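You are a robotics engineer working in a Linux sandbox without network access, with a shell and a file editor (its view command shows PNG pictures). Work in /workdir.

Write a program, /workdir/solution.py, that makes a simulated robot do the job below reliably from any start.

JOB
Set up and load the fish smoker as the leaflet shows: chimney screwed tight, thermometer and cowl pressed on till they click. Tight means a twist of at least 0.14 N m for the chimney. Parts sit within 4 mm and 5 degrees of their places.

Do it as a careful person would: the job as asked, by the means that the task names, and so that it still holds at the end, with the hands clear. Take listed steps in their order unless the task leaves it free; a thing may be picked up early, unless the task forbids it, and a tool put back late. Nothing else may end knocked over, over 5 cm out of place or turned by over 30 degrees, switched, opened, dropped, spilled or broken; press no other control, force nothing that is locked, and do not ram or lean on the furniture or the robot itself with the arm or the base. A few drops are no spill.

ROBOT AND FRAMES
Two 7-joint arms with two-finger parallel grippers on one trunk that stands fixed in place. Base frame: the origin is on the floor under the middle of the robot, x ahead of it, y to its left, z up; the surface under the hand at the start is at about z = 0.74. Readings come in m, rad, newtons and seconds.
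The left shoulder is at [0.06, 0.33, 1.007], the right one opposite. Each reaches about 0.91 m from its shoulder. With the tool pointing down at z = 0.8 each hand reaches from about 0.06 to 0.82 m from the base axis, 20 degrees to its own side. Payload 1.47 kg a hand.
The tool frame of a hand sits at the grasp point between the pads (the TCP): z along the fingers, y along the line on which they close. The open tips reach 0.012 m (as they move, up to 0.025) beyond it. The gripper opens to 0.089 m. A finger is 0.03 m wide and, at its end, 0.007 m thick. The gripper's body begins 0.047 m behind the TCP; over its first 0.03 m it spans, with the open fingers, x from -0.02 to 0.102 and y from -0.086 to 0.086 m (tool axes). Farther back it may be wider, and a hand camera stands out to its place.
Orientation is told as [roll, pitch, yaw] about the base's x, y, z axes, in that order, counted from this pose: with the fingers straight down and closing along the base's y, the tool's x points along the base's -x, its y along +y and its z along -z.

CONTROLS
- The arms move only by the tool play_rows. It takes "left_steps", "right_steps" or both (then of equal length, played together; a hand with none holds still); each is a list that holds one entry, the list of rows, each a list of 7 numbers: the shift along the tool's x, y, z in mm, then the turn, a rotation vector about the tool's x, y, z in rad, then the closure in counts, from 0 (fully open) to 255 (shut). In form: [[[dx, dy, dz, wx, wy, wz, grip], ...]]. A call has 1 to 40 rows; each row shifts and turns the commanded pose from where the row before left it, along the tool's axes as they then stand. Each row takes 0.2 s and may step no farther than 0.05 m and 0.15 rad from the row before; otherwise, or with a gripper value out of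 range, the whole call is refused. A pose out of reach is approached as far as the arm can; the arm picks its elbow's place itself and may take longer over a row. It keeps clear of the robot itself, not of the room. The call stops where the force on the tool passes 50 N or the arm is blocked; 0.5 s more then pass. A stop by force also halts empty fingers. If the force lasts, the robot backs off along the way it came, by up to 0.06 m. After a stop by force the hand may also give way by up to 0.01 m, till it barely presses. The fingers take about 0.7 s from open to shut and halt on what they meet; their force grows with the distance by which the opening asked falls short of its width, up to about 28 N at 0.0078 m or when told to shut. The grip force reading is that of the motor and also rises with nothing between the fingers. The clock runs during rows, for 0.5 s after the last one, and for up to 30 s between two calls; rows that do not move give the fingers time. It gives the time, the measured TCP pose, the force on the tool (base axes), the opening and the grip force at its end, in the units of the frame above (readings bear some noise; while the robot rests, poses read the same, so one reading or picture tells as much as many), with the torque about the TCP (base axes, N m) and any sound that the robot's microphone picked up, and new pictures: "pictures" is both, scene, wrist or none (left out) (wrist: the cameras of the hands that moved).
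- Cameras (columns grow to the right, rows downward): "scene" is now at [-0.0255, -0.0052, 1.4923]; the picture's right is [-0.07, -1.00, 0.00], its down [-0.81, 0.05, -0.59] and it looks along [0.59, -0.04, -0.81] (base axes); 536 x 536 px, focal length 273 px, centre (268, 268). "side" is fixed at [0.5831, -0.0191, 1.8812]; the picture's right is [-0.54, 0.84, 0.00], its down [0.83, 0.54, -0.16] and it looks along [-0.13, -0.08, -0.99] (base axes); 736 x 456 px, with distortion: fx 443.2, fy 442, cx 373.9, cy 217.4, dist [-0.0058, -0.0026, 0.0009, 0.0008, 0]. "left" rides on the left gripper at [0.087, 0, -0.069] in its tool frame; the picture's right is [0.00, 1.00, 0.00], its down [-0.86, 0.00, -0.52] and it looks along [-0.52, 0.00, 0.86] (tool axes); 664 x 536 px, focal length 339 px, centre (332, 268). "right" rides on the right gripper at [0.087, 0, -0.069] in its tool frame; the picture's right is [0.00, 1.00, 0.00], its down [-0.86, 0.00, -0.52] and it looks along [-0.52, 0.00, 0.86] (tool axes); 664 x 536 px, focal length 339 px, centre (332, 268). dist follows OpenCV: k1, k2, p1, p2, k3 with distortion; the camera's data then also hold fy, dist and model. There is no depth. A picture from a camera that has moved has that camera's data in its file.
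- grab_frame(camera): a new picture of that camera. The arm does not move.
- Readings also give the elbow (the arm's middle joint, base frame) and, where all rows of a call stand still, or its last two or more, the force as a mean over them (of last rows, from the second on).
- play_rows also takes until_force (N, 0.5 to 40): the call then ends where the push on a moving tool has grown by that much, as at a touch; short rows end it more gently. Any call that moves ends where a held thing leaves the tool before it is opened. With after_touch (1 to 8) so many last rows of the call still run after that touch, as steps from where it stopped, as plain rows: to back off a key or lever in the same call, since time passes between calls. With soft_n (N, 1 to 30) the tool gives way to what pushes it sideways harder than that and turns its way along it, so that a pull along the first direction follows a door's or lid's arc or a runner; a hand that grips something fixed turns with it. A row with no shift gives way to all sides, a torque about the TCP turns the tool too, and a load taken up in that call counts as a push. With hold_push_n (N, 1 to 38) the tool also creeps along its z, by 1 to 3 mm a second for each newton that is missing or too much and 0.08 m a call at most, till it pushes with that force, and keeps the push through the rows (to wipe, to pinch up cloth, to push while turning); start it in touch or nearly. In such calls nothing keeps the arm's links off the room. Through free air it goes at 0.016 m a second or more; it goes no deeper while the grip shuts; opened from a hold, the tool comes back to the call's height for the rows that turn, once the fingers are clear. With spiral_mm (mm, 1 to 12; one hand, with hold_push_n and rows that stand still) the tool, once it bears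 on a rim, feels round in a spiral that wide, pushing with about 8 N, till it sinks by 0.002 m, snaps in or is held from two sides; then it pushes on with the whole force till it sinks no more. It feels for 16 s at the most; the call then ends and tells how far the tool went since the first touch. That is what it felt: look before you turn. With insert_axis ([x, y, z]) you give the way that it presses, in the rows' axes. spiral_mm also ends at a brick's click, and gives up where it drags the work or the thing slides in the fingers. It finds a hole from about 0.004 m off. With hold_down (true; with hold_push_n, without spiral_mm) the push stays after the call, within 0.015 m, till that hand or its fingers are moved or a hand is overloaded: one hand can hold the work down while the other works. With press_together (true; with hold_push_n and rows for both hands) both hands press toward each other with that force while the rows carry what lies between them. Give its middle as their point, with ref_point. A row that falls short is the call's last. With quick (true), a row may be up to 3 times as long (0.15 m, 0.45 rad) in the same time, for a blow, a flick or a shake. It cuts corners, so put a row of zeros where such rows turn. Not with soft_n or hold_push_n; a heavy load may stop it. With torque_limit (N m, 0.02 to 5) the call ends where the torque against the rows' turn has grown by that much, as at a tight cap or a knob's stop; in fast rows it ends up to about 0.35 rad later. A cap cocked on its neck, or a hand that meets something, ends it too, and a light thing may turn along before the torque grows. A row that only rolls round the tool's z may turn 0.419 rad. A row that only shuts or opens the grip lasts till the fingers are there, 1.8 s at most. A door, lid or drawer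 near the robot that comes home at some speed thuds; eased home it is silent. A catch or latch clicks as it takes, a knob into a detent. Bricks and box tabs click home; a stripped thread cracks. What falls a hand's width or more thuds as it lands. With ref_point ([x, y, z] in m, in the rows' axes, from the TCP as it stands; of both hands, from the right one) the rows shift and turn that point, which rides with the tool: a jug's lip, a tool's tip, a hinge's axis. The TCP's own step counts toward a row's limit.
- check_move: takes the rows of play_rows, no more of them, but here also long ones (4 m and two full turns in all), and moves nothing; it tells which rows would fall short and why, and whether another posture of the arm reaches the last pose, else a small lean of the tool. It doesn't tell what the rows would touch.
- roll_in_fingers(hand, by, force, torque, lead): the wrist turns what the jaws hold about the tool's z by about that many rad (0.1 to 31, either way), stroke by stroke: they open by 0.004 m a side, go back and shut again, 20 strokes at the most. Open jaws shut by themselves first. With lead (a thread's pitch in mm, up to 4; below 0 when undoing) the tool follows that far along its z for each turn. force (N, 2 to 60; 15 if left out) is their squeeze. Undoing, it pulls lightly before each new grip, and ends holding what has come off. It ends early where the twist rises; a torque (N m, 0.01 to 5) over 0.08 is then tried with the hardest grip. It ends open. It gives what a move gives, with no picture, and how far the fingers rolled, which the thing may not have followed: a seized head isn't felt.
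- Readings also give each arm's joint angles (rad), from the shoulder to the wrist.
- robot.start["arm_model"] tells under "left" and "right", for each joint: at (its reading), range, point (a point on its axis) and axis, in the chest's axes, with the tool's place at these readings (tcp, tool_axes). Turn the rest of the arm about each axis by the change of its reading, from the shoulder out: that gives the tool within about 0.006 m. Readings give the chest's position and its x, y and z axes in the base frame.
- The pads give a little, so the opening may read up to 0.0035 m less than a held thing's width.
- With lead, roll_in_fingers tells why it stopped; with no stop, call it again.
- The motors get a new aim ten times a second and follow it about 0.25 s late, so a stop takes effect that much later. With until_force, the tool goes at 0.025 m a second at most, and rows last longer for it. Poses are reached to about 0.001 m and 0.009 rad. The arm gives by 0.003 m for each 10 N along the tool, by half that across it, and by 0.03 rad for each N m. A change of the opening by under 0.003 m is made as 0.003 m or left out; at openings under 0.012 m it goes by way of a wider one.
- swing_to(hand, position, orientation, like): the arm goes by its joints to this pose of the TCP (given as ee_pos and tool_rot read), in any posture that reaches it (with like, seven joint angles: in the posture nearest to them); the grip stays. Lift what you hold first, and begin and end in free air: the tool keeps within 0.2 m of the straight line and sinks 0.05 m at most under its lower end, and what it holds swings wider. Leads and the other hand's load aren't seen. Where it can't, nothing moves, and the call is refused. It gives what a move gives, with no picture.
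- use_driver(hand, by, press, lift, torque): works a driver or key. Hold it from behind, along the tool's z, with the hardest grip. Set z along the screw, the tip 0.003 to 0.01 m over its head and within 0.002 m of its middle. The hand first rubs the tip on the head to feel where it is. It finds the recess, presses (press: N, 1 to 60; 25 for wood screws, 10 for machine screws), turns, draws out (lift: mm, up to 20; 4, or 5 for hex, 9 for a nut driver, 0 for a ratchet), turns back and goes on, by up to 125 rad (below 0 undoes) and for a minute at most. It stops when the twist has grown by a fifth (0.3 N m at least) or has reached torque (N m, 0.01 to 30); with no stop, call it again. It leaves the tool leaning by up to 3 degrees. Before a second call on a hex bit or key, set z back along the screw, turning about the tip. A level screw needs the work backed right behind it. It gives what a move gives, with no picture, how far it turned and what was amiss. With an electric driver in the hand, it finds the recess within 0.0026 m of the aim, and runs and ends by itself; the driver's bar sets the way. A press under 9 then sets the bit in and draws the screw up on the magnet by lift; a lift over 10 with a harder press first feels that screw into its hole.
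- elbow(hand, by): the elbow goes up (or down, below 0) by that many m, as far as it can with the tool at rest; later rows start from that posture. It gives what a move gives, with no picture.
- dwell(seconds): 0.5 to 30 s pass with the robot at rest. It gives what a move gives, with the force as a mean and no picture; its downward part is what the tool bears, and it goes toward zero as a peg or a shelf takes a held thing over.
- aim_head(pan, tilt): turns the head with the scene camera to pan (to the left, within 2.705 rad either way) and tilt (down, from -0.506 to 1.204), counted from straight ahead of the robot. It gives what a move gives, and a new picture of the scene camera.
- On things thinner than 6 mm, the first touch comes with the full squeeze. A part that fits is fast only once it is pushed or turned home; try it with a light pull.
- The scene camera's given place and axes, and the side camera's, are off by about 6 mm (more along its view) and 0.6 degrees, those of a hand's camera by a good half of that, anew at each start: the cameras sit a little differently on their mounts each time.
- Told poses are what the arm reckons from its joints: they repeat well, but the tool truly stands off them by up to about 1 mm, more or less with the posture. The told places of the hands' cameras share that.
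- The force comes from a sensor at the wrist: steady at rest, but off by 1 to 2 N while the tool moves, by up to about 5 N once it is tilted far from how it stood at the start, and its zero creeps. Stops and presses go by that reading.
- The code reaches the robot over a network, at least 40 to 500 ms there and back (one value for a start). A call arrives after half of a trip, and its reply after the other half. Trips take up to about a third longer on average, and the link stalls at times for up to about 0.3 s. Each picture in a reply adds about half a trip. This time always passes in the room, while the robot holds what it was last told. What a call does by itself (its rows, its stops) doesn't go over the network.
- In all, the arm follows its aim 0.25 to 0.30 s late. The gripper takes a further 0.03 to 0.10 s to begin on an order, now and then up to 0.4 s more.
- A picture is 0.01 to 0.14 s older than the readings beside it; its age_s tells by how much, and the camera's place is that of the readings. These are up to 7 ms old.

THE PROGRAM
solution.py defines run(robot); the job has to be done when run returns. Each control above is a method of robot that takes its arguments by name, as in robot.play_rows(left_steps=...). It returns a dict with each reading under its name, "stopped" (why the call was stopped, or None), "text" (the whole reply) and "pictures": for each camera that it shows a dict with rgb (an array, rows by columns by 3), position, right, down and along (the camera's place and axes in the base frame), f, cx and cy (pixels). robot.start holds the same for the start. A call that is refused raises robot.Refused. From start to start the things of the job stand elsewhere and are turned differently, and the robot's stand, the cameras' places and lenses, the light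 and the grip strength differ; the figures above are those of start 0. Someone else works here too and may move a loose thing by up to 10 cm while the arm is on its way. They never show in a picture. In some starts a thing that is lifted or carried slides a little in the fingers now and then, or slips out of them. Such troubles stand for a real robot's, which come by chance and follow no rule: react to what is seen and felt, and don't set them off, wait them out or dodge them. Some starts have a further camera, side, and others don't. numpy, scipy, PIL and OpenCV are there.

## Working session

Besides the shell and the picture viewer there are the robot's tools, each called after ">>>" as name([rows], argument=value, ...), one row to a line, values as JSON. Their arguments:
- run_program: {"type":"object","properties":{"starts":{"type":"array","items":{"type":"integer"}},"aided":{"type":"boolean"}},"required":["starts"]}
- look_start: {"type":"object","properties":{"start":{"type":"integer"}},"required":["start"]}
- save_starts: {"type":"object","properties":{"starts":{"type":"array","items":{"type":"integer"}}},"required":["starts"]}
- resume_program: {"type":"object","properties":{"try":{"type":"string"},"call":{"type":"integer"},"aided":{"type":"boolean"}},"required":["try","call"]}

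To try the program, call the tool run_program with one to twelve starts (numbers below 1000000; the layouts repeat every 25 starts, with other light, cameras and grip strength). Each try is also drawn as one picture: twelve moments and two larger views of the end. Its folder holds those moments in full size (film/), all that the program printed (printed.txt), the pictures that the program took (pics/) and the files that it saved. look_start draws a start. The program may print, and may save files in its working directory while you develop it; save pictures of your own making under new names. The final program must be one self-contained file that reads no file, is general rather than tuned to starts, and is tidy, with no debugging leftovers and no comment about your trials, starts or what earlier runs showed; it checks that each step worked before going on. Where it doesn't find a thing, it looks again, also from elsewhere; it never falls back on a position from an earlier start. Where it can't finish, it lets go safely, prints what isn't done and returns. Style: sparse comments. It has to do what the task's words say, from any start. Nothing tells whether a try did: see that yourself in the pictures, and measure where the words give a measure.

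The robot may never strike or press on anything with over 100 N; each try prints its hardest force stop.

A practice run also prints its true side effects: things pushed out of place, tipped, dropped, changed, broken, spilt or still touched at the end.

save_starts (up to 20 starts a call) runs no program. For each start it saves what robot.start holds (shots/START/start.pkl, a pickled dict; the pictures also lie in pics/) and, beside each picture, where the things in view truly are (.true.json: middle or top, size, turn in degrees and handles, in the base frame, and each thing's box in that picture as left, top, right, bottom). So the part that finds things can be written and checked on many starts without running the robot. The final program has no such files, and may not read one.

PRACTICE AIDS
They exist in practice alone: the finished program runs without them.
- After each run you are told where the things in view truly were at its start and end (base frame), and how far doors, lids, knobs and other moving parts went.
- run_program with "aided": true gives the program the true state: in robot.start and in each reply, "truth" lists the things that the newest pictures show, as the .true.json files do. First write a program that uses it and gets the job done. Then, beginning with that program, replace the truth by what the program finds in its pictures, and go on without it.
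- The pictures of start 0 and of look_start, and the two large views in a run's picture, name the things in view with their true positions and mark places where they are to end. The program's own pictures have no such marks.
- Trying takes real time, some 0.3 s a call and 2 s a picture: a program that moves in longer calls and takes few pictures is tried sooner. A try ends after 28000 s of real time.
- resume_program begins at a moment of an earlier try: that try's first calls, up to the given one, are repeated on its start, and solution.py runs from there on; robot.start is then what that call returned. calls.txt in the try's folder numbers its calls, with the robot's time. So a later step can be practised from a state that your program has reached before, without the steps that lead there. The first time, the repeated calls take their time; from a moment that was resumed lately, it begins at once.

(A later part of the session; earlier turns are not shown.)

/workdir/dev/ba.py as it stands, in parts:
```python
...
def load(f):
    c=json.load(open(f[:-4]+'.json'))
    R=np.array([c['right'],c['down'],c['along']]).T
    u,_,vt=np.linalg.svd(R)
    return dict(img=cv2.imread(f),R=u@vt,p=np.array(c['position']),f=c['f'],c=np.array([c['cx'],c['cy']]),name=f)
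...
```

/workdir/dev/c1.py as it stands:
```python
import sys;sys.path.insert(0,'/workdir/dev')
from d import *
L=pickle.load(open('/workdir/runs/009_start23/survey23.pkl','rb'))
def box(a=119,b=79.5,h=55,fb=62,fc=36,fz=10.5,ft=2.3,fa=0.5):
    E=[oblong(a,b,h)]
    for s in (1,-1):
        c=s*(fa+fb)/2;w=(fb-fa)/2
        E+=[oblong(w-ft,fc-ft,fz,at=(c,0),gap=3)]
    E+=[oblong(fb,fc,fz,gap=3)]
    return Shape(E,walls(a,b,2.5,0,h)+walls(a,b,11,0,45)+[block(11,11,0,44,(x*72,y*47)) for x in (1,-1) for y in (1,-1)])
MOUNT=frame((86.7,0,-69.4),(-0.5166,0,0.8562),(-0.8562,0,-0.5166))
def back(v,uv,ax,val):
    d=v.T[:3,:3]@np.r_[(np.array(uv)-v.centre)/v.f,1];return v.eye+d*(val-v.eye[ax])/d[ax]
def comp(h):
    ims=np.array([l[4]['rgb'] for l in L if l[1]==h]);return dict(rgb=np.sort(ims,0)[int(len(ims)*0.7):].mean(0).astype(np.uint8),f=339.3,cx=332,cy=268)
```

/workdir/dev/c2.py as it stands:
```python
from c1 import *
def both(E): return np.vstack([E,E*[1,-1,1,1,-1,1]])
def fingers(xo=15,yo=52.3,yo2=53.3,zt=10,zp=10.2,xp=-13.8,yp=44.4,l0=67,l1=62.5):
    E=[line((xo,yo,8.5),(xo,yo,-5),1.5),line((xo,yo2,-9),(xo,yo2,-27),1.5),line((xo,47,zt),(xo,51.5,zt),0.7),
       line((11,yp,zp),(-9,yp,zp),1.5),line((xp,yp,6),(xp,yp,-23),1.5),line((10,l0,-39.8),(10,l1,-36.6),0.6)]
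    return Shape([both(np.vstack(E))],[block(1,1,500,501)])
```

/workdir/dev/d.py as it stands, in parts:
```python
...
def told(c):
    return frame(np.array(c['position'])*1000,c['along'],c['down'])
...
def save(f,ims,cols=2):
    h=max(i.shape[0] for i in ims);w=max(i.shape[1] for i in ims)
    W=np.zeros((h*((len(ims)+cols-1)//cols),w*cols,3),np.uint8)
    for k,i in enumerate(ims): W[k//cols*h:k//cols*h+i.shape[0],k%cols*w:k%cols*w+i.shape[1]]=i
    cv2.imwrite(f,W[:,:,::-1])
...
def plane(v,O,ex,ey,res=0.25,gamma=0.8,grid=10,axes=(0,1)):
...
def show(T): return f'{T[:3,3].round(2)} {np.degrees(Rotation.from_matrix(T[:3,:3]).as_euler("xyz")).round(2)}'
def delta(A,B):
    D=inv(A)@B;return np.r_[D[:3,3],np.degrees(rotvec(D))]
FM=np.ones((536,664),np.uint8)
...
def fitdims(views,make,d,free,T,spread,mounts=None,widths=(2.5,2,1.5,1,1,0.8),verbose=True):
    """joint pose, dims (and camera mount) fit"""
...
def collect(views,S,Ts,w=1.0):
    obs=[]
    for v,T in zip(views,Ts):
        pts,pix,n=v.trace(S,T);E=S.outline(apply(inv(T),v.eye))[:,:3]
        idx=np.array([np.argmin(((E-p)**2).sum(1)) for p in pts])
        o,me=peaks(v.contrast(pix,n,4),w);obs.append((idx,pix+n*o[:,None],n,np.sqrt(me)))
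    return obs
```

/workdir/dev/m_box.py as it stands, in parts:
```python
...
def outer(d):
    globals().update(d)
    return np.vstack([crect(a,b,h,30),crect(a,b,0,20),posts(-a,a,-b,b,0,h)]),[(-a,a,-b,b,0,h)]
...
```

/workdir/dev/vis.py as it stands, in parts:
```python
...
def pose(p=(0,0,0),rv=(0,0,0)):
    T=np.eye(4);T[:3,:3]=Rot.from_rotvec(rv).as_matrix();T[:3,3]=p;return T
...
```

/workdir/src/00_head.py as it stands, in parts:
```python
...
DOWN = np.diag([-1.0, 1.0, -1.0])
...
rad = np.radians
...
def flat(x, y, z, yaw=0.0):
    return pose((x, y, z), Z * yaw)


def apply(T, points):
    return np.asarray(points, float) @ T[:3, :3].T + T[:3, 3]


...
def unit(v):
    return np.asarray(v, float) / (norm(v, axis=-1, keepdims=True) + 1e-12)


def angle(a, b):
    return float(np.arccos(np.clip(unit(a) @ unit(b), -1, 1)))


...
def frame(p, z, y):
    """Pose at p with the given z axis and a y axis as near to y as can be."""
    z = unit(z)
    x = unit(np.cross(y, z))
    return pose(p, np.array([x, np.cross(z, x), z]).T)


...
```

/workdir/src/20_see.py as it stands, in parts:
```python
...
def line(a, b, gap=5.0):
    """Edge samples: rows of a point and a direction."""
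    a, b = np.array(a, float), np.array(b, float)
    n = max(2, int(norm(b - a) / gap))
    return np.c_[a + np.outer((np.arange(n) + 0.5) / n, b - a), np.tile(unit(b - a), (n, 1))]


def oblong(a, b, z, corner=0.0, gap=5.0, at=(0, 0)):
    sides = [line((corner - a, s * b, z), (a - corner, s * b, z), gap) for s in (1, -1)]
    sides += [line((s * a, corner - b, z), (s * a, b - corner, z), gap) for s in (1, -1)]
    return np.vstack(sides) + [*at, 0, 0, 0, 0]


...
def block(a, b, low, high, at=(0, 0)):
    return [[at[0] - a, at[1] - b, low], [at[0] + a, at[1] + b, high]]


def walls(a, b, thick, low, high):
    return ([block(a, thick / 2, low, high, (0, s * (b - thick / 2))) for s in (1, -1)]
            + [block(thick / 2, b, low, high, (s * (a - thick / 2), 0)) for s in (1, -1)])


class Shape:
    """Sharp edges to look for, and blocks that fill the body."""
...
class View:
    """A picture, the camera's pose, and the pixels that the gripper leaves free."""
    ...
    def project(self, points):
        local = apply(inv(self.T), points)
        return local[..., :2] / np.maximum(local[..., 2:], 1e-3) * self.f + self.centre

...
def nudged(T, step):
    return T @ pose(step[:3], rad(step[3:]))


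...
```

View /workdir/pics/a.png

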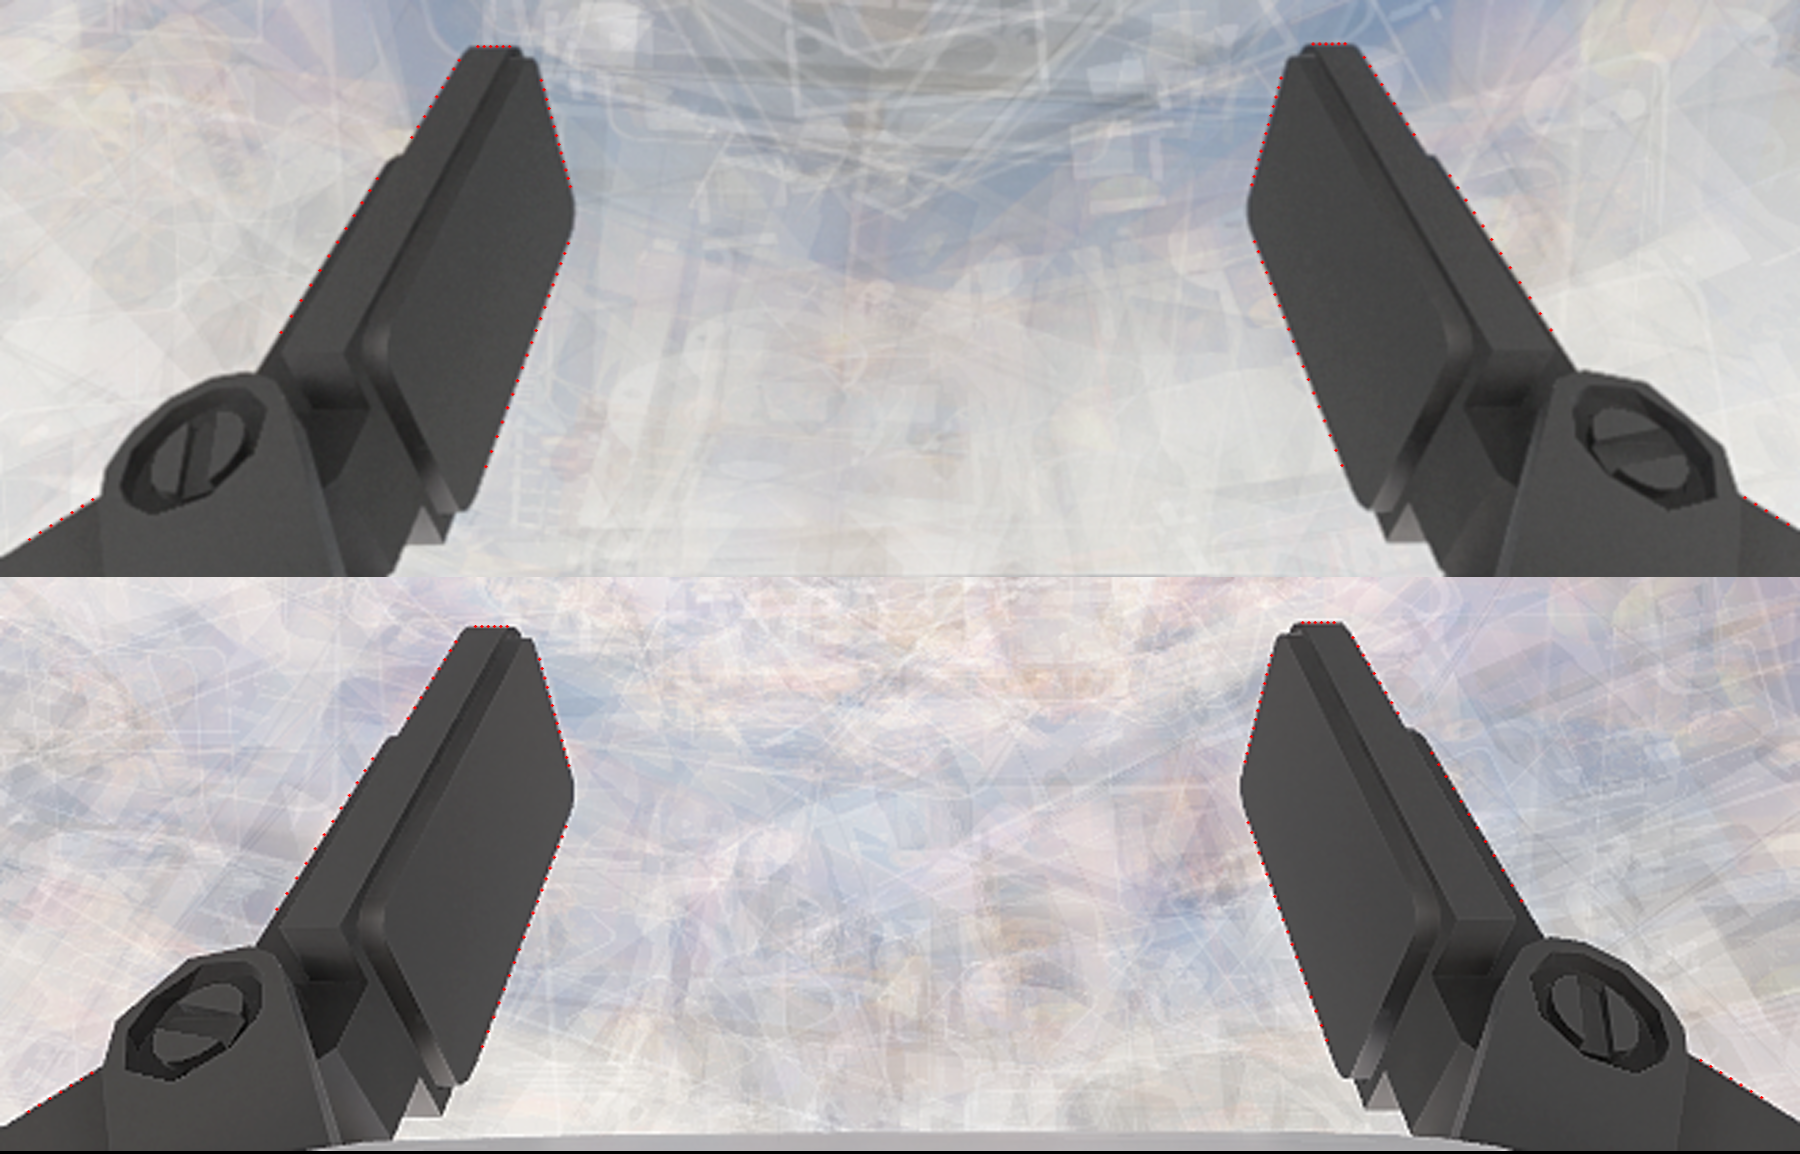

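```bash
cd /workdir && python3 - <<'E'
import sys;sys.path.insert(0,'/workdir/dev')
from c2 import *
D=dict(xo=15,yo=52.33,yo2=53.3,zt=10.2,zp=9.7,xp=-14.05,yp=44.4,l0=66.33,l1=63.2);S=fingers(**D)
def cal(pic):
    v=View(pic,MOUNT);T,s=fit([v],S,np.eye(4),[7,7,7,.8,.8,.8]);T,s=fit([v],S,T,[1.5,1.5,1.5,1.5,1.5,1.5]);return delta(MOUNT,inv(T)@MOUNT),s
for h in ('right','left'):
    R=np.array([np.r_[cal(l[4])] for l in L if l[1]==h]);print(h,np.median(R,0),1.48*np.median(np.abs(R-np.median(R,0)),0))
R=[];TM=[]
for s in range(28):
    st=pickle.load(open(f'/workdir/shots/{s}/start.pkl','rb'))
    for h in ('right','left'):
        p=st['pictures'][h];R.append(np.r_[cal(p)])
        T=pose(np.array(st[h+'_ee_pos'])*1000,Rotation.from_euler('xyz',st[h+'_tool_rot']).as_matrix()@DOWN);TM.append(delta(MOUNT,inv(T)@told(p)))
R=np.array(R);TM=np.array(TM)
for r,t in list(zip(R,TM))[:24]: print(r,t)
ok=R[:,6]>0.6;print(ok.sum(),R[ok].mean(0),R[ok].std(0));print(TM.mean(0),TM.std(0))
E
```

```text
right [-0.48  2.26 -3.36  0.39 -0.36  0.23  0.74] [0.31 0.15 0.04 0.11 0.11 0.05 0.09]
left [ 1.79  1.62 -7.52  0.14  0.3   0.23  0.76] [0.12 0.09 0.03 0.06 0.05 0.02 0.08]
[-0.74 -1.58  2.57  0.65 -0.53 -0.01  0.76] [ 0.4  -0.13 -0.28 -0.08 -0.09  0.03]
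[-0.37 -0.93 -0.93  0.64  0.32 -0.07  0.81] [ 0.3   1.46 -0.56 -0.15 -0.04  0.01]
[ 1.41  0.3  -9.3   0.53 -0.14 -0.11  0.8 ] [ 0.37  0.17  0.24 -0.1  -0.01 -0.03]
[-1.15  2.2  -5.77  0.35 -0.49  0.31  0.84] [-0.71 -0.16 -0.59 -0.07  0.02  0.01]
[-0.88 -1.42 -3.56  0.5  -0.1   0.01  0.81] [-0.37 -0.01 -0.09  0.06  0.01 -0.01]
[-0.77 -2.12  4.11 -0.03 -0.34  0.32  0.82] [ 0.81  0.5  -1.22  0.    0.01  0.14]
[ 1.08  0.46 -5.38  0.57 -0.1   0.19  0.81] [ 0.46 -0.26 -0.16 -0.08  0.    0.09]
[ 0.14  0.45  4.88 -0.6  -0.13 -0.42  0.71] [-0.6   1.35 -0.39 -0.1   0.02  0.05]
[ 1.58 -3.17  8.27 -0.65 -0.08 -0.03  0.57] [ 0.53  0.15  0.06 -0.24  0.02 -0.07]
[-1.99 -0.97  4.33  0.28 -0.39  0.03  0.79] [-1.1   1.17 -0.9  -0.12 -0.02 -0.08]
[-0.71 -1.47  1.38  0.34 -0.49 -0.01  0.79] [-0.4   0.19  0.15  0.02 -0.05  0.06]
[ 0.28  1.84  8.23 -1.21 -0.01 -0.17  0.71] [ 0.5  -0.1  -1.58 -0.06 -0.02  0.03]
[-1.39  0.5  -0.63  0.27 -0.53  0.1   0.82] [ 0.33 -0.2  -0.56  0.06 -0.11 -0.02]
[-0.61  3.25 -1.25  0.21 -0.21  0.06  0.79] [ 0.43  1.43 -0.43 -0.01 -0.13 -0.03]
[-0.3  -1.33  1.18 -0.12 -0.43  0.43  0.77] [ 0.03  0.45  0.04  0.03  0.06 -0.09]
[ 0.33  0.68 -0.77  0.57  0.52 -0.31  0.7 ] [-1.36  0.98 -1.05  0.05 -0.05 -0.06]
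[-0.56  4.65 -1.98  0.39 -0.11 -0.15  0.78] [-0.34  0.06 -0.4   0.04  0.01  0.01]
[ 1.19 -0.39 -8.75  0.85  0.2  -0.18  0.8 ] [ 0.7  -0.05 -1.08 -0.   -0.01 -0.08]
[ 1.44 -0.78 -1.59  0.65  0.14  0.06  0.77] [-0.1  -0.6  -0.36  0.03 -0.08  0.02]
[ 0.71  1.98 -4.33  0.71  0.2  -0.52  0.79] [ 0.93  0.86 -1.23  0.05 -0.    0.01]
[ 0.77  1.94  0.68  0.17 -0.25 -0.51  0.83] [-0.4  -0.36 -0.25 -0.01  0.05  0.02]
[ 0.49  0.11 -9.61  0.26  0.06 -0.34  0.83] [1.2  0.11 3.69 0.02 0.04 0.03]
[ 0.99  0.93  0.19  0.61  0.35 -0.03  0.82] [ 0.    0.7   0.06  0.04 -0.01 -0.02]
[-1.01 -0.33 11.07 -1.17 -0.32  0.09  0.84] [-0.33  0.   -1.17  0.    0.    0.06]
55 [-0.19  1.03 -1.65  0.21 -0.09  0.02  0.78] [1.39 1.64 4.42 0.48 0.37 0.24 0.05]
[ 0.11  0.36 -0.45 -0.03 -0.01  0.02] [0.7  0.62 0.78 0.07 0.05 0.05]
```

```bash
cd /workdir && python3 - <<'E'
import sys;sys.path.insert(0,'/workdir/dev')
from c2 import *
from scipy.sparse import lil_matrix
N=[9,12,6,13,19,8]
def fline(a,b,n): return np.c_[a+np.outer((np.arange(n)+0.5)/n,b-a),np.tile(unit(b-a),(n,1))]
P0=np.array([[(15,52.33,8),(15,52.33,-5)],[(15,53.3,-9),(15,53.3,-27)],[(15,47,10.2),(15,51.5,10.2)],[(11,44.4,9.7),(-9,44.4,9.7)],[(-14.05,44.4,6),(-14.05,44.4,-23)],[(10,66.33,-39.8),(10,63.2,-36.6)]],float)
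def mk(x):
    P=P0.copy()
    P[0,:,0]+=x[0];P[0,:,1]+=x[1];P[1,:,0]+=x[0];P[1,:,1]+=x[2];P[2,:,0]+=x[3];P[2,:,2]+=x[4]
    P[3,:,2]+=x[5];P[3,:,1]+=x[6];P[4,:,0]+=x[7];P[4,:,1]+=x[6];P[5,:,0]+=x[8];P[5,0,1]+=x[9];P[5,1,1]+=x[10]
    P[0,1,1]+=x[11];P[1,1,1]+=x[12];P[3,1,1]+=x[13];P[4,1,1]+=x[14]
    return P,Shape([both(np.vstack([fline(a,b,n) for (a,b),n in zip(P,N)]))],[block(1,1,500,501)])
pics=[comp('right'),comp('left')]
for s in range(28):
    st=pickle.load(open(f'/workdir/shots/{s}/start.pkl','rb'));pics+=[st['pictures'][h] for h in ('right','left')]
V=[View(p,MOUNT) for p in pics];x=np.zeros(15)
for it in range(2):
    S=mk(x)[1];Ts=[]
    for v in V:
        T,s=fit([v],S,np.eye(4),[8,8,8,.8,.8,.8]);T,s=fit([v],S,T,[1.5,1.5,1.5,1.5,1.5,1.5]);Ts.append(T)
    obs=collect(V,S,Ts);m=np.array([delta(MOUNT,inv(T)@MOUNT) for T in Ts])
    sd=np.array([1.5,1.5,4.5,.3,.3,.3]);pri=np.array([.05,.05,.05,.05,.05,.05,3,.05,.02,.02,.02,1,1,1,1])
    def res(z):
        E=mk(z[:15])[1].edges[:,:3];r=[]
        for k,(v,(i,q,n,w)) in enumerate(zip(V,obs)):
            e=z[15+6*k:21+6*k];r.append(w*((v.project(apply(MOUNT@inv(nudged(MOUNT,e)),E[i]))-q)*n).sum(1));r.append(0.5*e/sd)
        return np.r_[np.concatenate(r),z[:15]*pri]
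    z0=np.r_[x,m.ravel()];sp=lil_matrix((len(res(z0)),len(z0)));sp[:,:15]=1;a=0
    for k,o in enumerate(obs): n=len(o[0])+6;sp[a:a+n,15+6*k:21+6*k]=1;a+=n
    r=least_squares(res,z0,jac_sparsity=sp,loss='soft_l1',f_scale=0.4,max_nfev=60,x_scale='jac',tr_options=dict(atol=1e-10,btol=1e-10));x=r.x[:15];m=r.x[15:].reshape(-1,6)
    print(x,np.median(np.abs(r.fun)));print(m[:2],m.mean(0),m.std(0));print(np.corrcoef(m.T))
print(mk(x)[0].reshape(-1,6))
pickle.dump(mk(x)[0],open('/workdir/dev/fingerP.pkl','wb'))
E
```

```text
[-2.99  1.83  1.87  0.34  0.88  1.73 -0.09 -0.18  2.43 -1.46 -1.52  0.03  0.12  0.06 -0.  ] 0.12059389457155488
[[-0.91  1.   -1.24  0.01 -0.18  0.18]
 [ 1.71  0.35 -5.41 -0.22  0.34  0.23]] [-0.23 -0.07  0.4  -0.09 -0.05  0.01] [1.52 1.61 4.52 0.4  0.29 0.22]
[[ 1.   -0.22 -0.06  0.11  0.69 -0.31]
 [-0.22  1.   -0.16 -0.28 -0.12  0.01]
 [-0.06 -0.16  1.   -0.55 -0.1  -0.11]
 [ 0.11 -0.28 -0.55  1.    0.13  0.06]
 [ 0.69 -0.12 -0.1   0.13  1.   -0.23]
 [-0.31  0.01 -0.11  0.06 -0.23  1.  ]]
[-3.99  2.51  2.59  0.54  0.73  1.94 -0.06 -0.31  2.2  -1.09 -1.12  0.04  0.08  0.05 -0.01] 0.1200577873738477
[[-0.92  0.95 -1.1  -0.   -0.18  0.18]
 [ 1.74  0.33 -5.29 -0.21  0.33  0.24]] [-0.24 -0.07  0.54 -0.07 -0.05  0.01] [1.55 1.62 4.51 0.35 0.28 0.22]
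[[ 1.   -0.2  -0.06  0.11  0.69 -0.31]
 [-0.2   1.   -0.13 -0.36 -0.19  0.04]
 [-0.06 -0.13  1.   -0.53 -0.08 -0.14]
 [ 0.11 -0.36 -0.53  1.    0.1   0.12]
 [ 0.69 -0.19 -0.08  0.1   1.   -0.2 ]
 [-0.31  0.04 -0.14  0.12 -0.2   1.  ]]
[[ 11.01  54.84   8.    11.01  54.88  -5.  ]
 [ 11.01  55.89  -9.    11.01  55.98 -27.  ]
 [ 15.54  47.    10.93  15.54  51.5   10.93]
 [ 11.    44.34  11.64  -9.    44.39  11.64]
 [-14.36  44.34   6.   -14.36  44.33 -23.  ]
 [ 12.2   65.24 -39.8   12.2   62.08 -36.6 ]]
```

```bash
cd /workdir && cat > src/30_parts.py <<'E'


# ---------------------------------------------------------------- the gripper

MOUNT = frame((86.7, 0, -69.4), (-0.5166, 0, 0.8562), (-0.8562, 0, -0.5166))
FINGER_EDGES = np.vstack([
    line((11, 54.85, 8), (11, 54.87, -5), 1.4), line((11, 55.9, -9), (11, 55.97, -27), 1.5),
    line((15.54, 47, 10.93), (15.54, 51.5, 10.93), 0.7), line((11, 44.35, 11.64), (-9, 44.38, 11.64), 1.5),
    line((-14.36, 44.34, 6), (-14.36, 44.34, -23), 1.5), line((12.2, 65.24, -39.8), (12.2, 62.08, -36.6), 0.55)])
FINGERS = Shape([FINGER_EDGES, FINGER_EDGES * [1, -1, 1, 1, -1, 1]], [block(1, 1, -200, -199)])


def find_mount(pictures):
    """Where the camera truly sits on the gripper, from the outline of the open fingers."""
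    view = View({**pictures[0], "rgb": np.max([p["rgb"] for p in pictures], axis=0)}, MOUNT)
    T, _ = fit([view], FINGERS, np.eye(4), [9, 9, 9, 0.8, 0.8, 0.8])
    T, found = fit([view], FINGERS, T, [1.5] * 6)
    return inv(T) @ MOUNT, found
E
cat > dev/s23.py <<'E'
from d import *
import d as dd
def survey(f='/workdir/runs/009_start23/survey23.pkl'):
    L=pickle.load(open(f,'rb'));C={}
    for h in ('right','left'):
        P=[l for l in L if l[1]==h]
        if not P: continue
        M=[inv(l[2])@told(l[4]) for l in P];M=frame(np.mean([m[:3,3] for m in M],0),np.mean([m[:3,2] for m in M],0),np.mean([m[:3,1] for m in M],0))
        m,s=find_mount([l[4] for l in P if l[3]>88]);C[h]=inv(M)@m;print(h,delta(MOUNT,m),round(s,2))
    return [View(l[4],told(l[4])@C[l[1]],FM) for l in L]
E
python3 - <<'E'
import sys;sys.path.insert(0,'/workdir/dev')
from s23 import *
from c1 import box
V=survey()
D=dict(a=118.3,b=78.3,h=55,fb=62,fc=35.7,fz=11.5,ft=2.5,fa=0.75);T0=flat(500.5,-90.5,740,rad(-94.6))
for v in V[:9]+V[21:27]: T,s=fit([v],box(**D),T0,[3,3,3,0,0,1]);print(delta(T0,T),round(s,2))
for vs in (V[:9],V[21:27]): fitdims(vs,box,D,['a','b','h','fb','fc','fz','ft','fa'],T0,[3,3,0,0,0,1],widths=(1.5,1.2,1,1,1))
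ims=[plane(V[i],flat(536,-416,879,rad(-95)),(-135,135),(-85,85),0.3) for i in (13,14,15,17)]
save('/workdir/pics/a.png',ims)
E
```

```text
right [-0.87  1.02 -1.06  0.03 -0.19  0.2 ] 0.85
left [ 1.85  0.29 -5.2  -0.25  0.29  0.27] 0.88
[-1.53  0.23  0.88 -0.    0.   -0.07] 0.82
[-1.23 -1.5   0.4   0.    0.   -0.03] 0.78
[ 0.27 -1.56 -0.47  0.   -0.   -0.11] 0.71
[ 1.3   0.43 -0.09 -0.   -0.   -0.38] 0.65
[-0.46  1.56  0.44  0.    0.   -0.09] 0.64
[-2.98  0.4   0.01 -0.    0.   -0.09] 0.69
[-2.66 -1.11  0.12  0.    0.   -0.11] 0.69
[-0.8  -0.07  0.72  0.   -0.   -0.13] 0.81
[-0.83 -0.76  0.64  0.    0.   -0.03] 0.81
[ 1.15  1.81  1.21  0.   -0.   -0.09] 0.81
[ 2.31  0.38 -0.34  0.   -0.    0.  ] 0.73
[-0.77 -0.65 -0.48  0.    0.   -0.04] 0.81
[-1.29  1.71 -0.64 -0.    0.    0.06] 0.8
[ 0.2  -0.72 -0.57  0.    0.   -0.03] 0.82
[ 1.96 -0.59 -1.14 -0.   -0.   -0.03] 0.81
[500.35 -89.51 740.  ] [  0.     0.   -94.65] score 0.711 med 0.4 {'a': 118.82, 'b': 78.98, 'h': 54.38, 'fb': 61.31, 'fc': 35.36, 'fz': 14.71, 'ft': 2.66, 'fa': 0.64}
[500.21 -90.01 740.  ] [  0.     0.   -94.67] score 0.629 med 0.45 {'a': 117.88, 'b': 77.98, 'h': 54.25, 'fb': 61.58, 'fc': 35.51, 'fz': 11.75, 'ft': 2.21, 'fa': 1.12}
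```

View /workdir/pics/a.png

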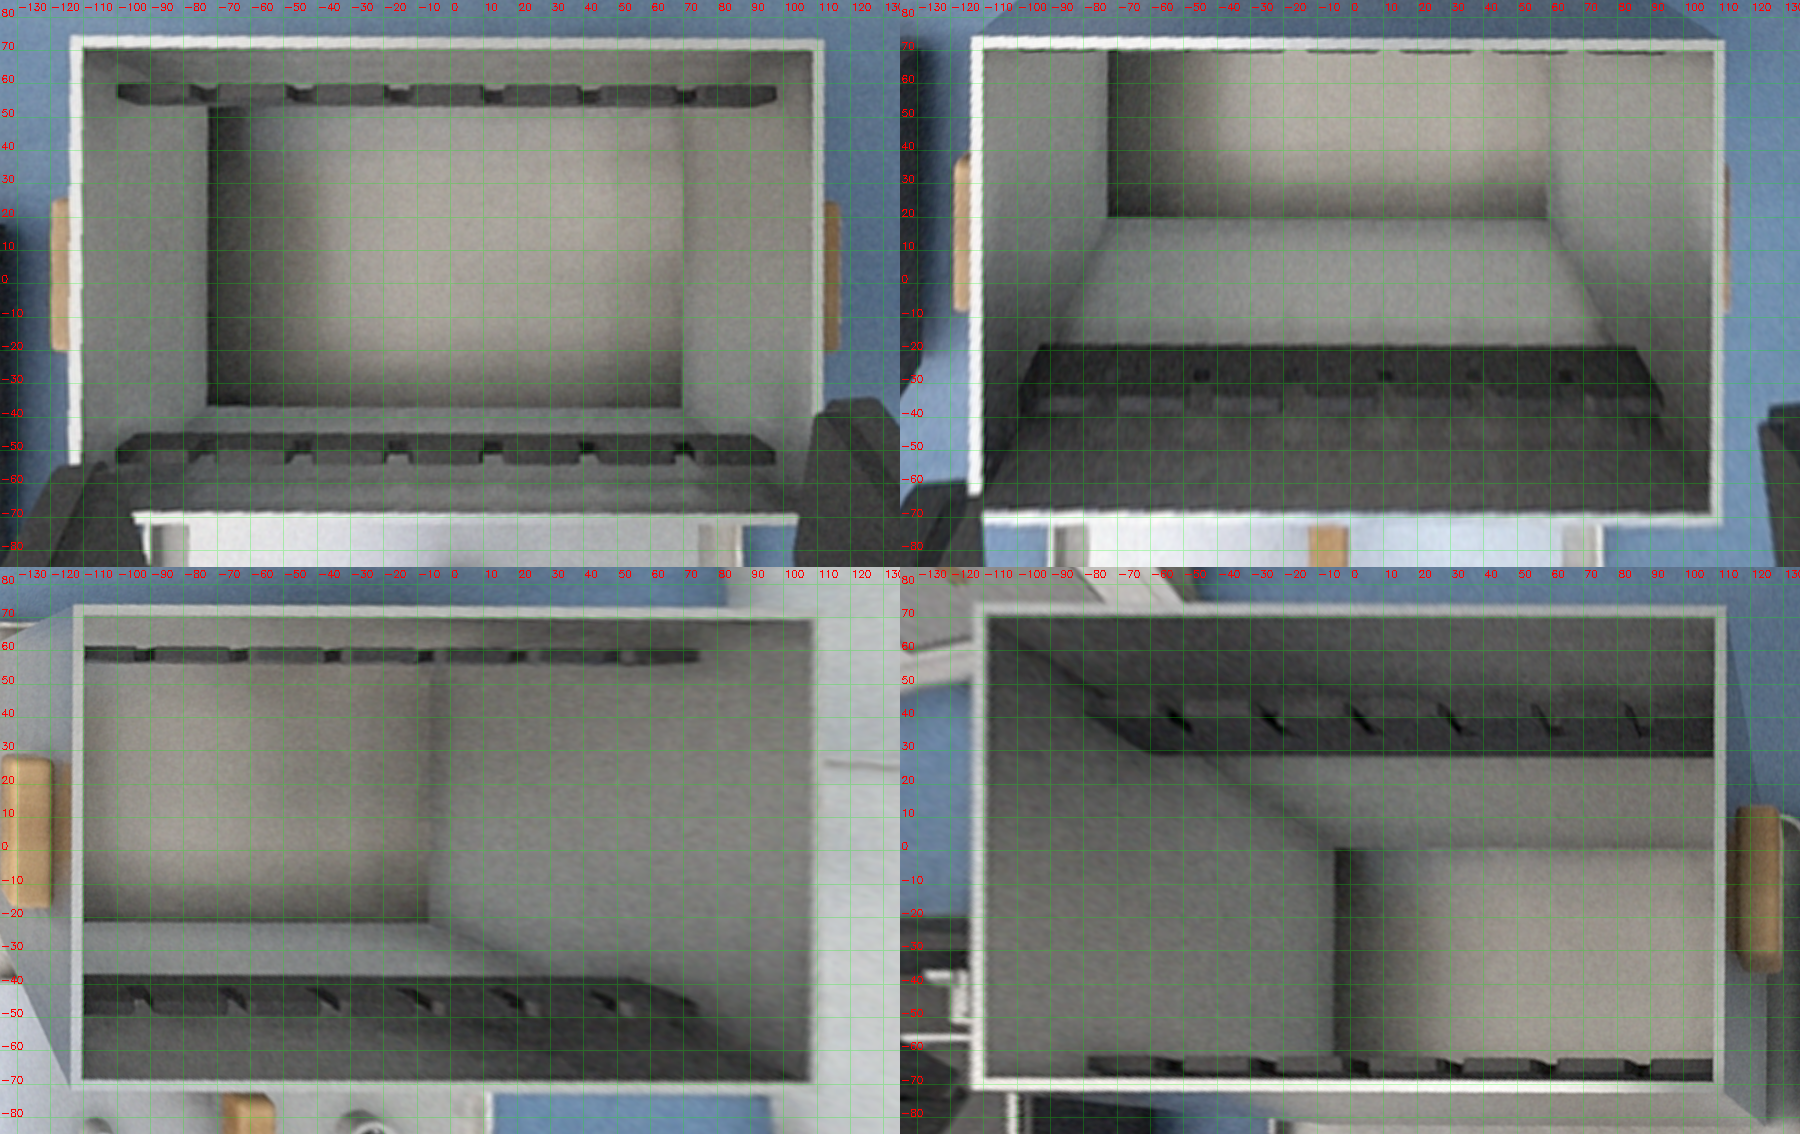

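```bash
cd /workdir && python3 - <<'E'
import sys;sys.path.insert(0,'/workdir/dev')
from s23 import *
from c1 import box,L
V=survey()
D=dict(a=118.6,b=78.6,h=55,fb=62,fc=35.7,fz=11.7,ft=2.5,fa=0.75);T0=flat(500.4,-89.8,740,rad(-94.65))
def cham(a=113,b=73,t=3,h=135): return Shape([oblong(a,b,h),oblong(a-t,b-t,h)],walls(a,b,t,0,h))
for idx,S,T0 in ((range(9),box(**D),T0),(range(21,27),box(**D),T0),(range(13,19),cham(),flat(536.5,-416,744,rad(-95)))):
  R=[]
  for i in idx:
    v=V[i];T,s=fit([v],S,T0,[3,3,3,0,0,1]);R.append(T[:3,3])
  m=np.mean(R,0);print('mean',m)
  for i,p in zip(idx,R):
    v=V[i];tx=L[i][2][:3,0].copy();tx[2]=0;tx=unit(tx)
    print(i,'yaw',round(np.degrees(np.arctan2(tx[1],tx[0]))),'camtilt',round(np.degrees(angle(v.T[:3,2],-Z))),'dist',round(norm(v.eye-p-[0,0,40])),'err',p-m,'along tool x',round((p-m)@tx,2),'side',round((p-m)@np.cross(Z,tx),2))
E
```

```text
right [-0.87  1.02 -1.06  0.03 -0.19  0.2 ] 0.85
left [ 1.85  0.29 -5.2  -0.25  0.29  0.27] 0.88
mean [500.26 -89.51 739.97]
0 yaw 0 camtilt 1 dist 221 err [0.58 0.51 0.4 ] along tool x 0.58 side 0.51
1 yaw 0 camtilt 25 dist 224 err [-1.25  0.37  0.08] along tool x -1.25 side 0.37
2 yaw 60 camtilt 30 dist 225 err [-1.41 -1.33 -1.03] along tool x -1.86 side 0.55
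3 yaw 110 camtilt 35 dist 226 err [ 0.46 -2.28  0.06] along tool x -2.3 side 0.35
4 yaw 170 camtilt 35 dist 226 err [ 1.73 -0.66  0.32] along tool x -1.82 side 0.35
5 yaw -110 camtilt 35 dist 227 err [0.78 1.76 0.14] along tool x -1.92 side 0.13
6 yaw -60 camtilt 30 dist 226 err [-0.69  1.9  -0.31] along tool x -1.99 side 0.36
7 yaw -100 camtilt 5 dist 221 err [ 0.24 -0.13  0.2 ] along tool x 0.09 side 0.26
8 yaw 120 camtilt 5 dist 221 err [-0.44 -0.14  0.14] along tool x 0.1 side 0.45
mean [500.65 -91.14 739.16]
21 yaw 0 camtilt 0 dist 245 err [ 1.55 -0.66  1.48] along tool x 1.55 side -0.66
22 yaw 60 camtilt 30 dist 249 err [-0.05 -1.91 -0.07] along tool x -1.68 side -0.91
23 yaw -60 camtilt 30 dist 250 err [-0.85  1.64 -0.24] along tool x -1.84 side 0.09
24 yaw -120 camtilt 30 dist 251 err [1.58 1.76 0.05] along tool x -2.31 side 0.49
25 yaw -30 camtilt 25 dist 249 err [-1.07  0.56 -0.22] along tool x -1.2 side -0.04
26 yaw 20 camtilt 25 dist 250 err [-1.16 -1.39 -1.01] along tool x -1.56 side -0.92
mean [ 536.78 -415.39  743.44]
13 yaw 0 camtilt 5 dist 347 err [0.22 0.4  0.07] along tool x 0.21 side 0.4
14 yaw 0 camtilt 35 dist 337 err [-0.26  0.33  0.15] along tool x -0.26 side 0.34
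15 yaw 70 camtilt 40 dist 334 err [-0.47 -0.34 -0.13] along tool x -0.48 side 0.32
16 yaw 130 camtilt 40 dist 333 err [ 0.25 -0.72 -0.26] along tool x -0.71 side 0.27
17 yaw -130 camtilt 40 dist 333 err [0.41 0.03 0.07] along tool x -0.29 side 0.29
18 yaw -70 camtilt 40 dist 333 err [-0.15  0.29  0.09] along tool x -0.32 side -0.04
```

```bash
cd /workdir && python3 - <<'E'
import sys;sys.path.insert(0,'/workdir/dev')
from s23 import *
from c1 import box,L
V=survey()
D=dict(a=116.7,b=77.4,h=57.5,fb=61,fc=35.1,fz=15,ft=2.5,fa=0.75);T0=flat(500.4,-89.8,740,rad(-94.65))
for vs in (V[:9],V[21:27]):
    T,s=fit(vs,box(**D),T0,[3,3,0,0,0,1])
    T,d,_=fitdims(vs,box,D,['a','b','h','fb','fc','fz','ft','fa'],T,[3,3,0,0,0,1],widths=(1.5,1.2,1,1,1,1,1))
ims=[plane(V[i],T@pose((0,0,z)),(-10,130),(-10,90),0.2,gamma=0.5) for z in (58,) for i in (21,22,23,24,25,26)]
save('/workdir/pics/a.png',ims,3)
E
```

```text
right [-0.87  1.02 -1.06  0.03 -0.19  0.2 ] 0.85
left [ 1.85  0.29 -5.2  -0.25  0.29  0.27] 0.88
[500.38 -89.49 740.  ] [  0.     0.   -94.63] score 0.681 med 0.48 {'a': 117.04, 'b': 76.99, 'h': 56.9, 'fb': 61.32, 'fc': 35.36, 'fz': 14.7, 'ft': 2.67, 'fa': 0.69}
[501.32 -91.44 740.  ] [  0.    -0.   -94.63] score 0.759 med 0.32 {'a': 116.81, 'b': 77.0, 'h': 57.0, 'fb': 61.14, 'fc': 35.15, 'fz': 14.72, 'ft': 2.29, 'fa': 0.83}
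```

View /workdir/pics/a.png

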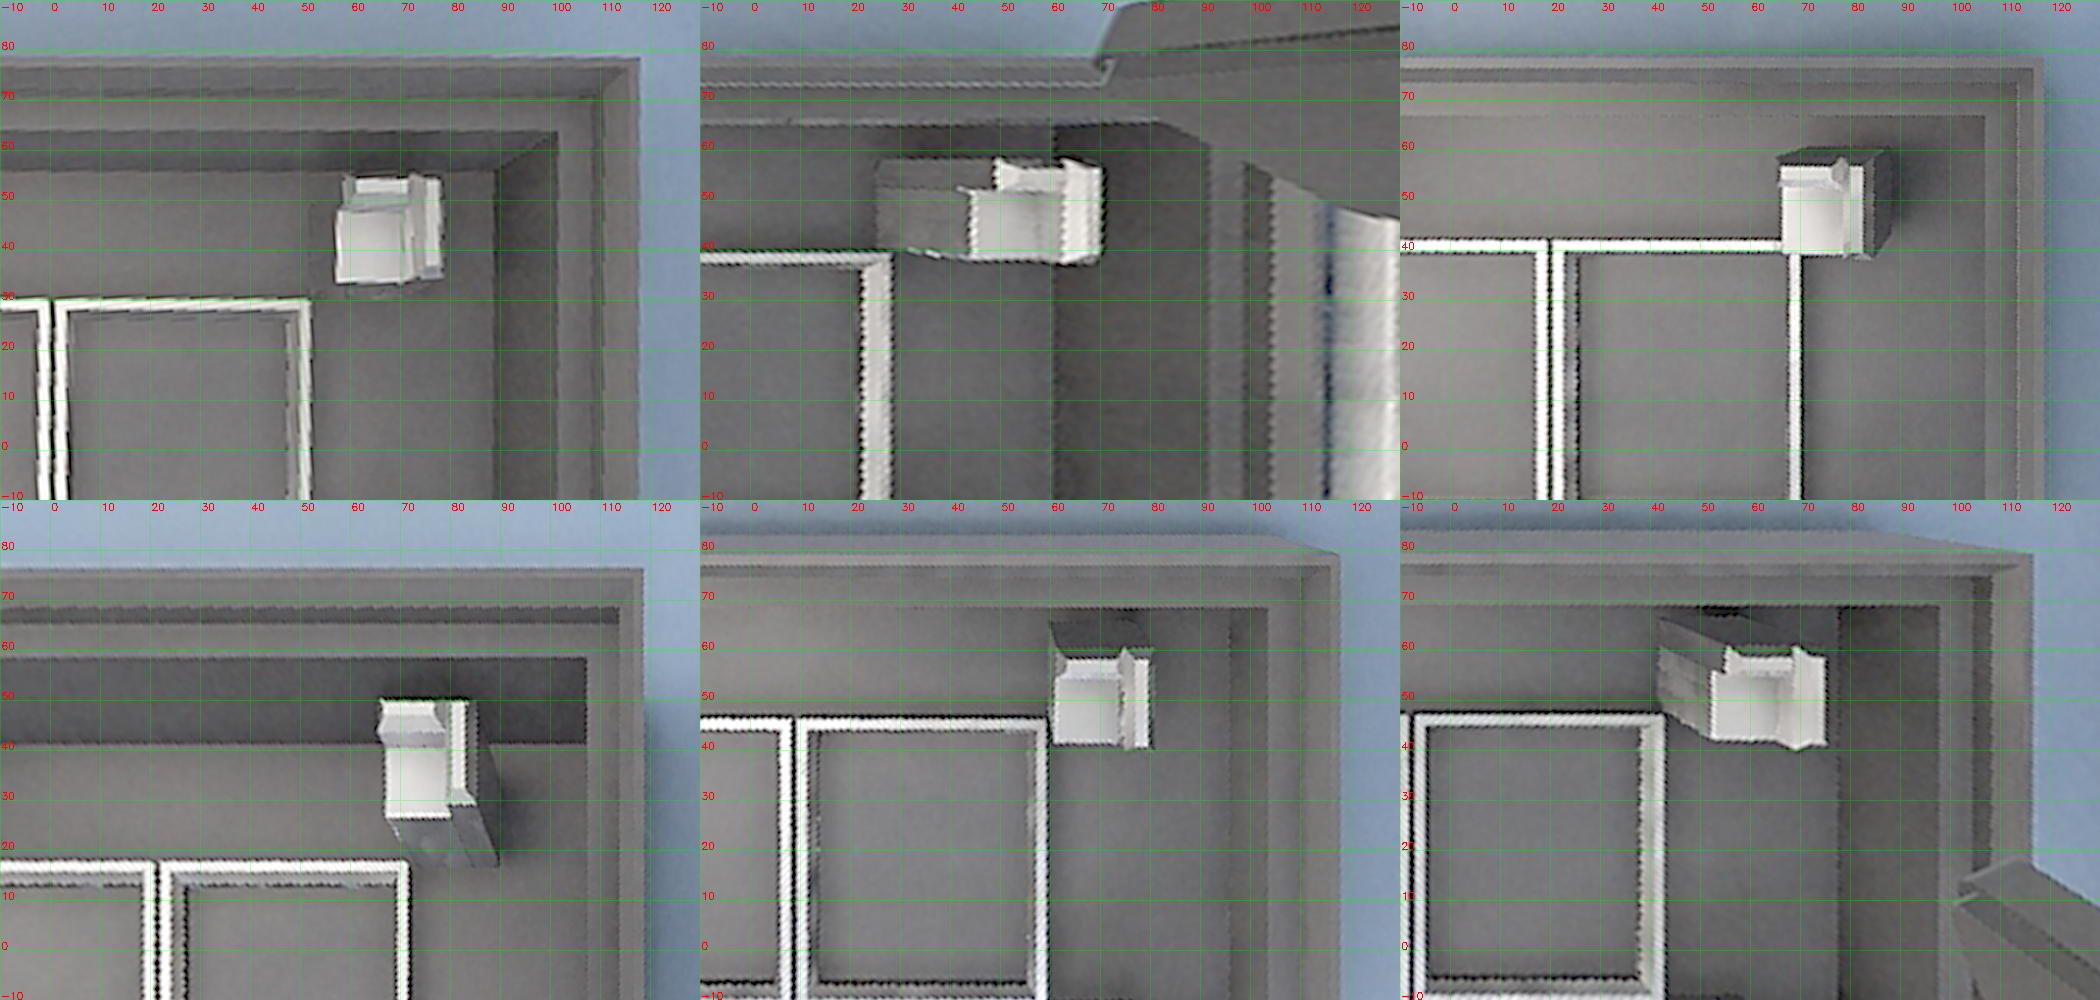

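```bash
cd /workdir && python3 - <<'E'
import sys;sys.path.insert(0,'/workdir/dev')
from s23 import *
from c1 import box,L
V=survey()
D=dict(a=119,b=79,h=54.7,fb=61.3,fc=35.3,fz=14.7,ft=2.5,fa=0.75);T0=flat(500.4,-89.8,740,rad(-94.65))
for v in V[:9]+V[21:27]: T,s=fit([v],box(**D),T0,[3,3,3,0,0,1]);print(delta(T0,T)[[0,1,2,5]],round(s,2),end=' | ')
def cham(a=113,b=73,t=3,h=135): return Shape([oblong(a,b,h),oblong(a-t,b-t,h)],walls(a,b,t,0,h))
C,s=fit(V[13:19],cham(),flat(536.5,-416,744,rad(-95)),[3,3,3,0,0,1]);print(show(C))
XZ=lambda y:C@pose((0,y,0))
ims=[plane(V[9],XZ(-62),(-115,115),(70,140),0.13,gamma=0.5,axes=(0,2)),plane(V[14],XZ(-62),(-115,115),(70,140),0.13,gamma=0.5,axes=(0,2)),plane(V[9],C@pose((0,0,103)),(-115,115),(-80,-40),0.13,gamma=0.5)]
save('/workdir/pics/a.png',ims,1)
E
```

```text
right [-0.87  1.02 -1.06  0.03 -0.19  0.2 ] 0.85
left [ 1.85  0.29 -5.2  -0.25  0.29  0.27] 0.88
[-0.81  0.35 -0.07 -0.03] 0.84 | [-0.62 -0.13 -0.2   0.03] 0.79 | [-0.48 -0.68 -0.47 -0.05] 0.77 | [ 0.38 -0.24 -0.45 -0.12] 0.75 | [ 0.12  0.05 -0.37 -0.05] 0.73 | [-0.35  0.01 -0.17 -0.06] 0.81 | [-0.7  -0.02 -0.34 -0.04] 0.77 | [-0.02  0.07 -0.32 -0.04] 0.84 | [-0.21 -0.63 -0.42  0.01] 0.84 | [ 1.85  1.92  0.18 -0.04] 0.83 | [ 1.58  1.2  -0.62  0.06] 0.75 | [ 1.42  0.6  -0.24  0.01] 0.85 | [1.22 0.84 0.03 0.05] 0.88 | [ 1.67  0.86 -0.13 -0.  ] 0.85 | [ 1.77  1.09 -0.42  0.03] 0.82 | [ 536.77 -415.28  743.79] [  0.     0.   -95.19]
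```

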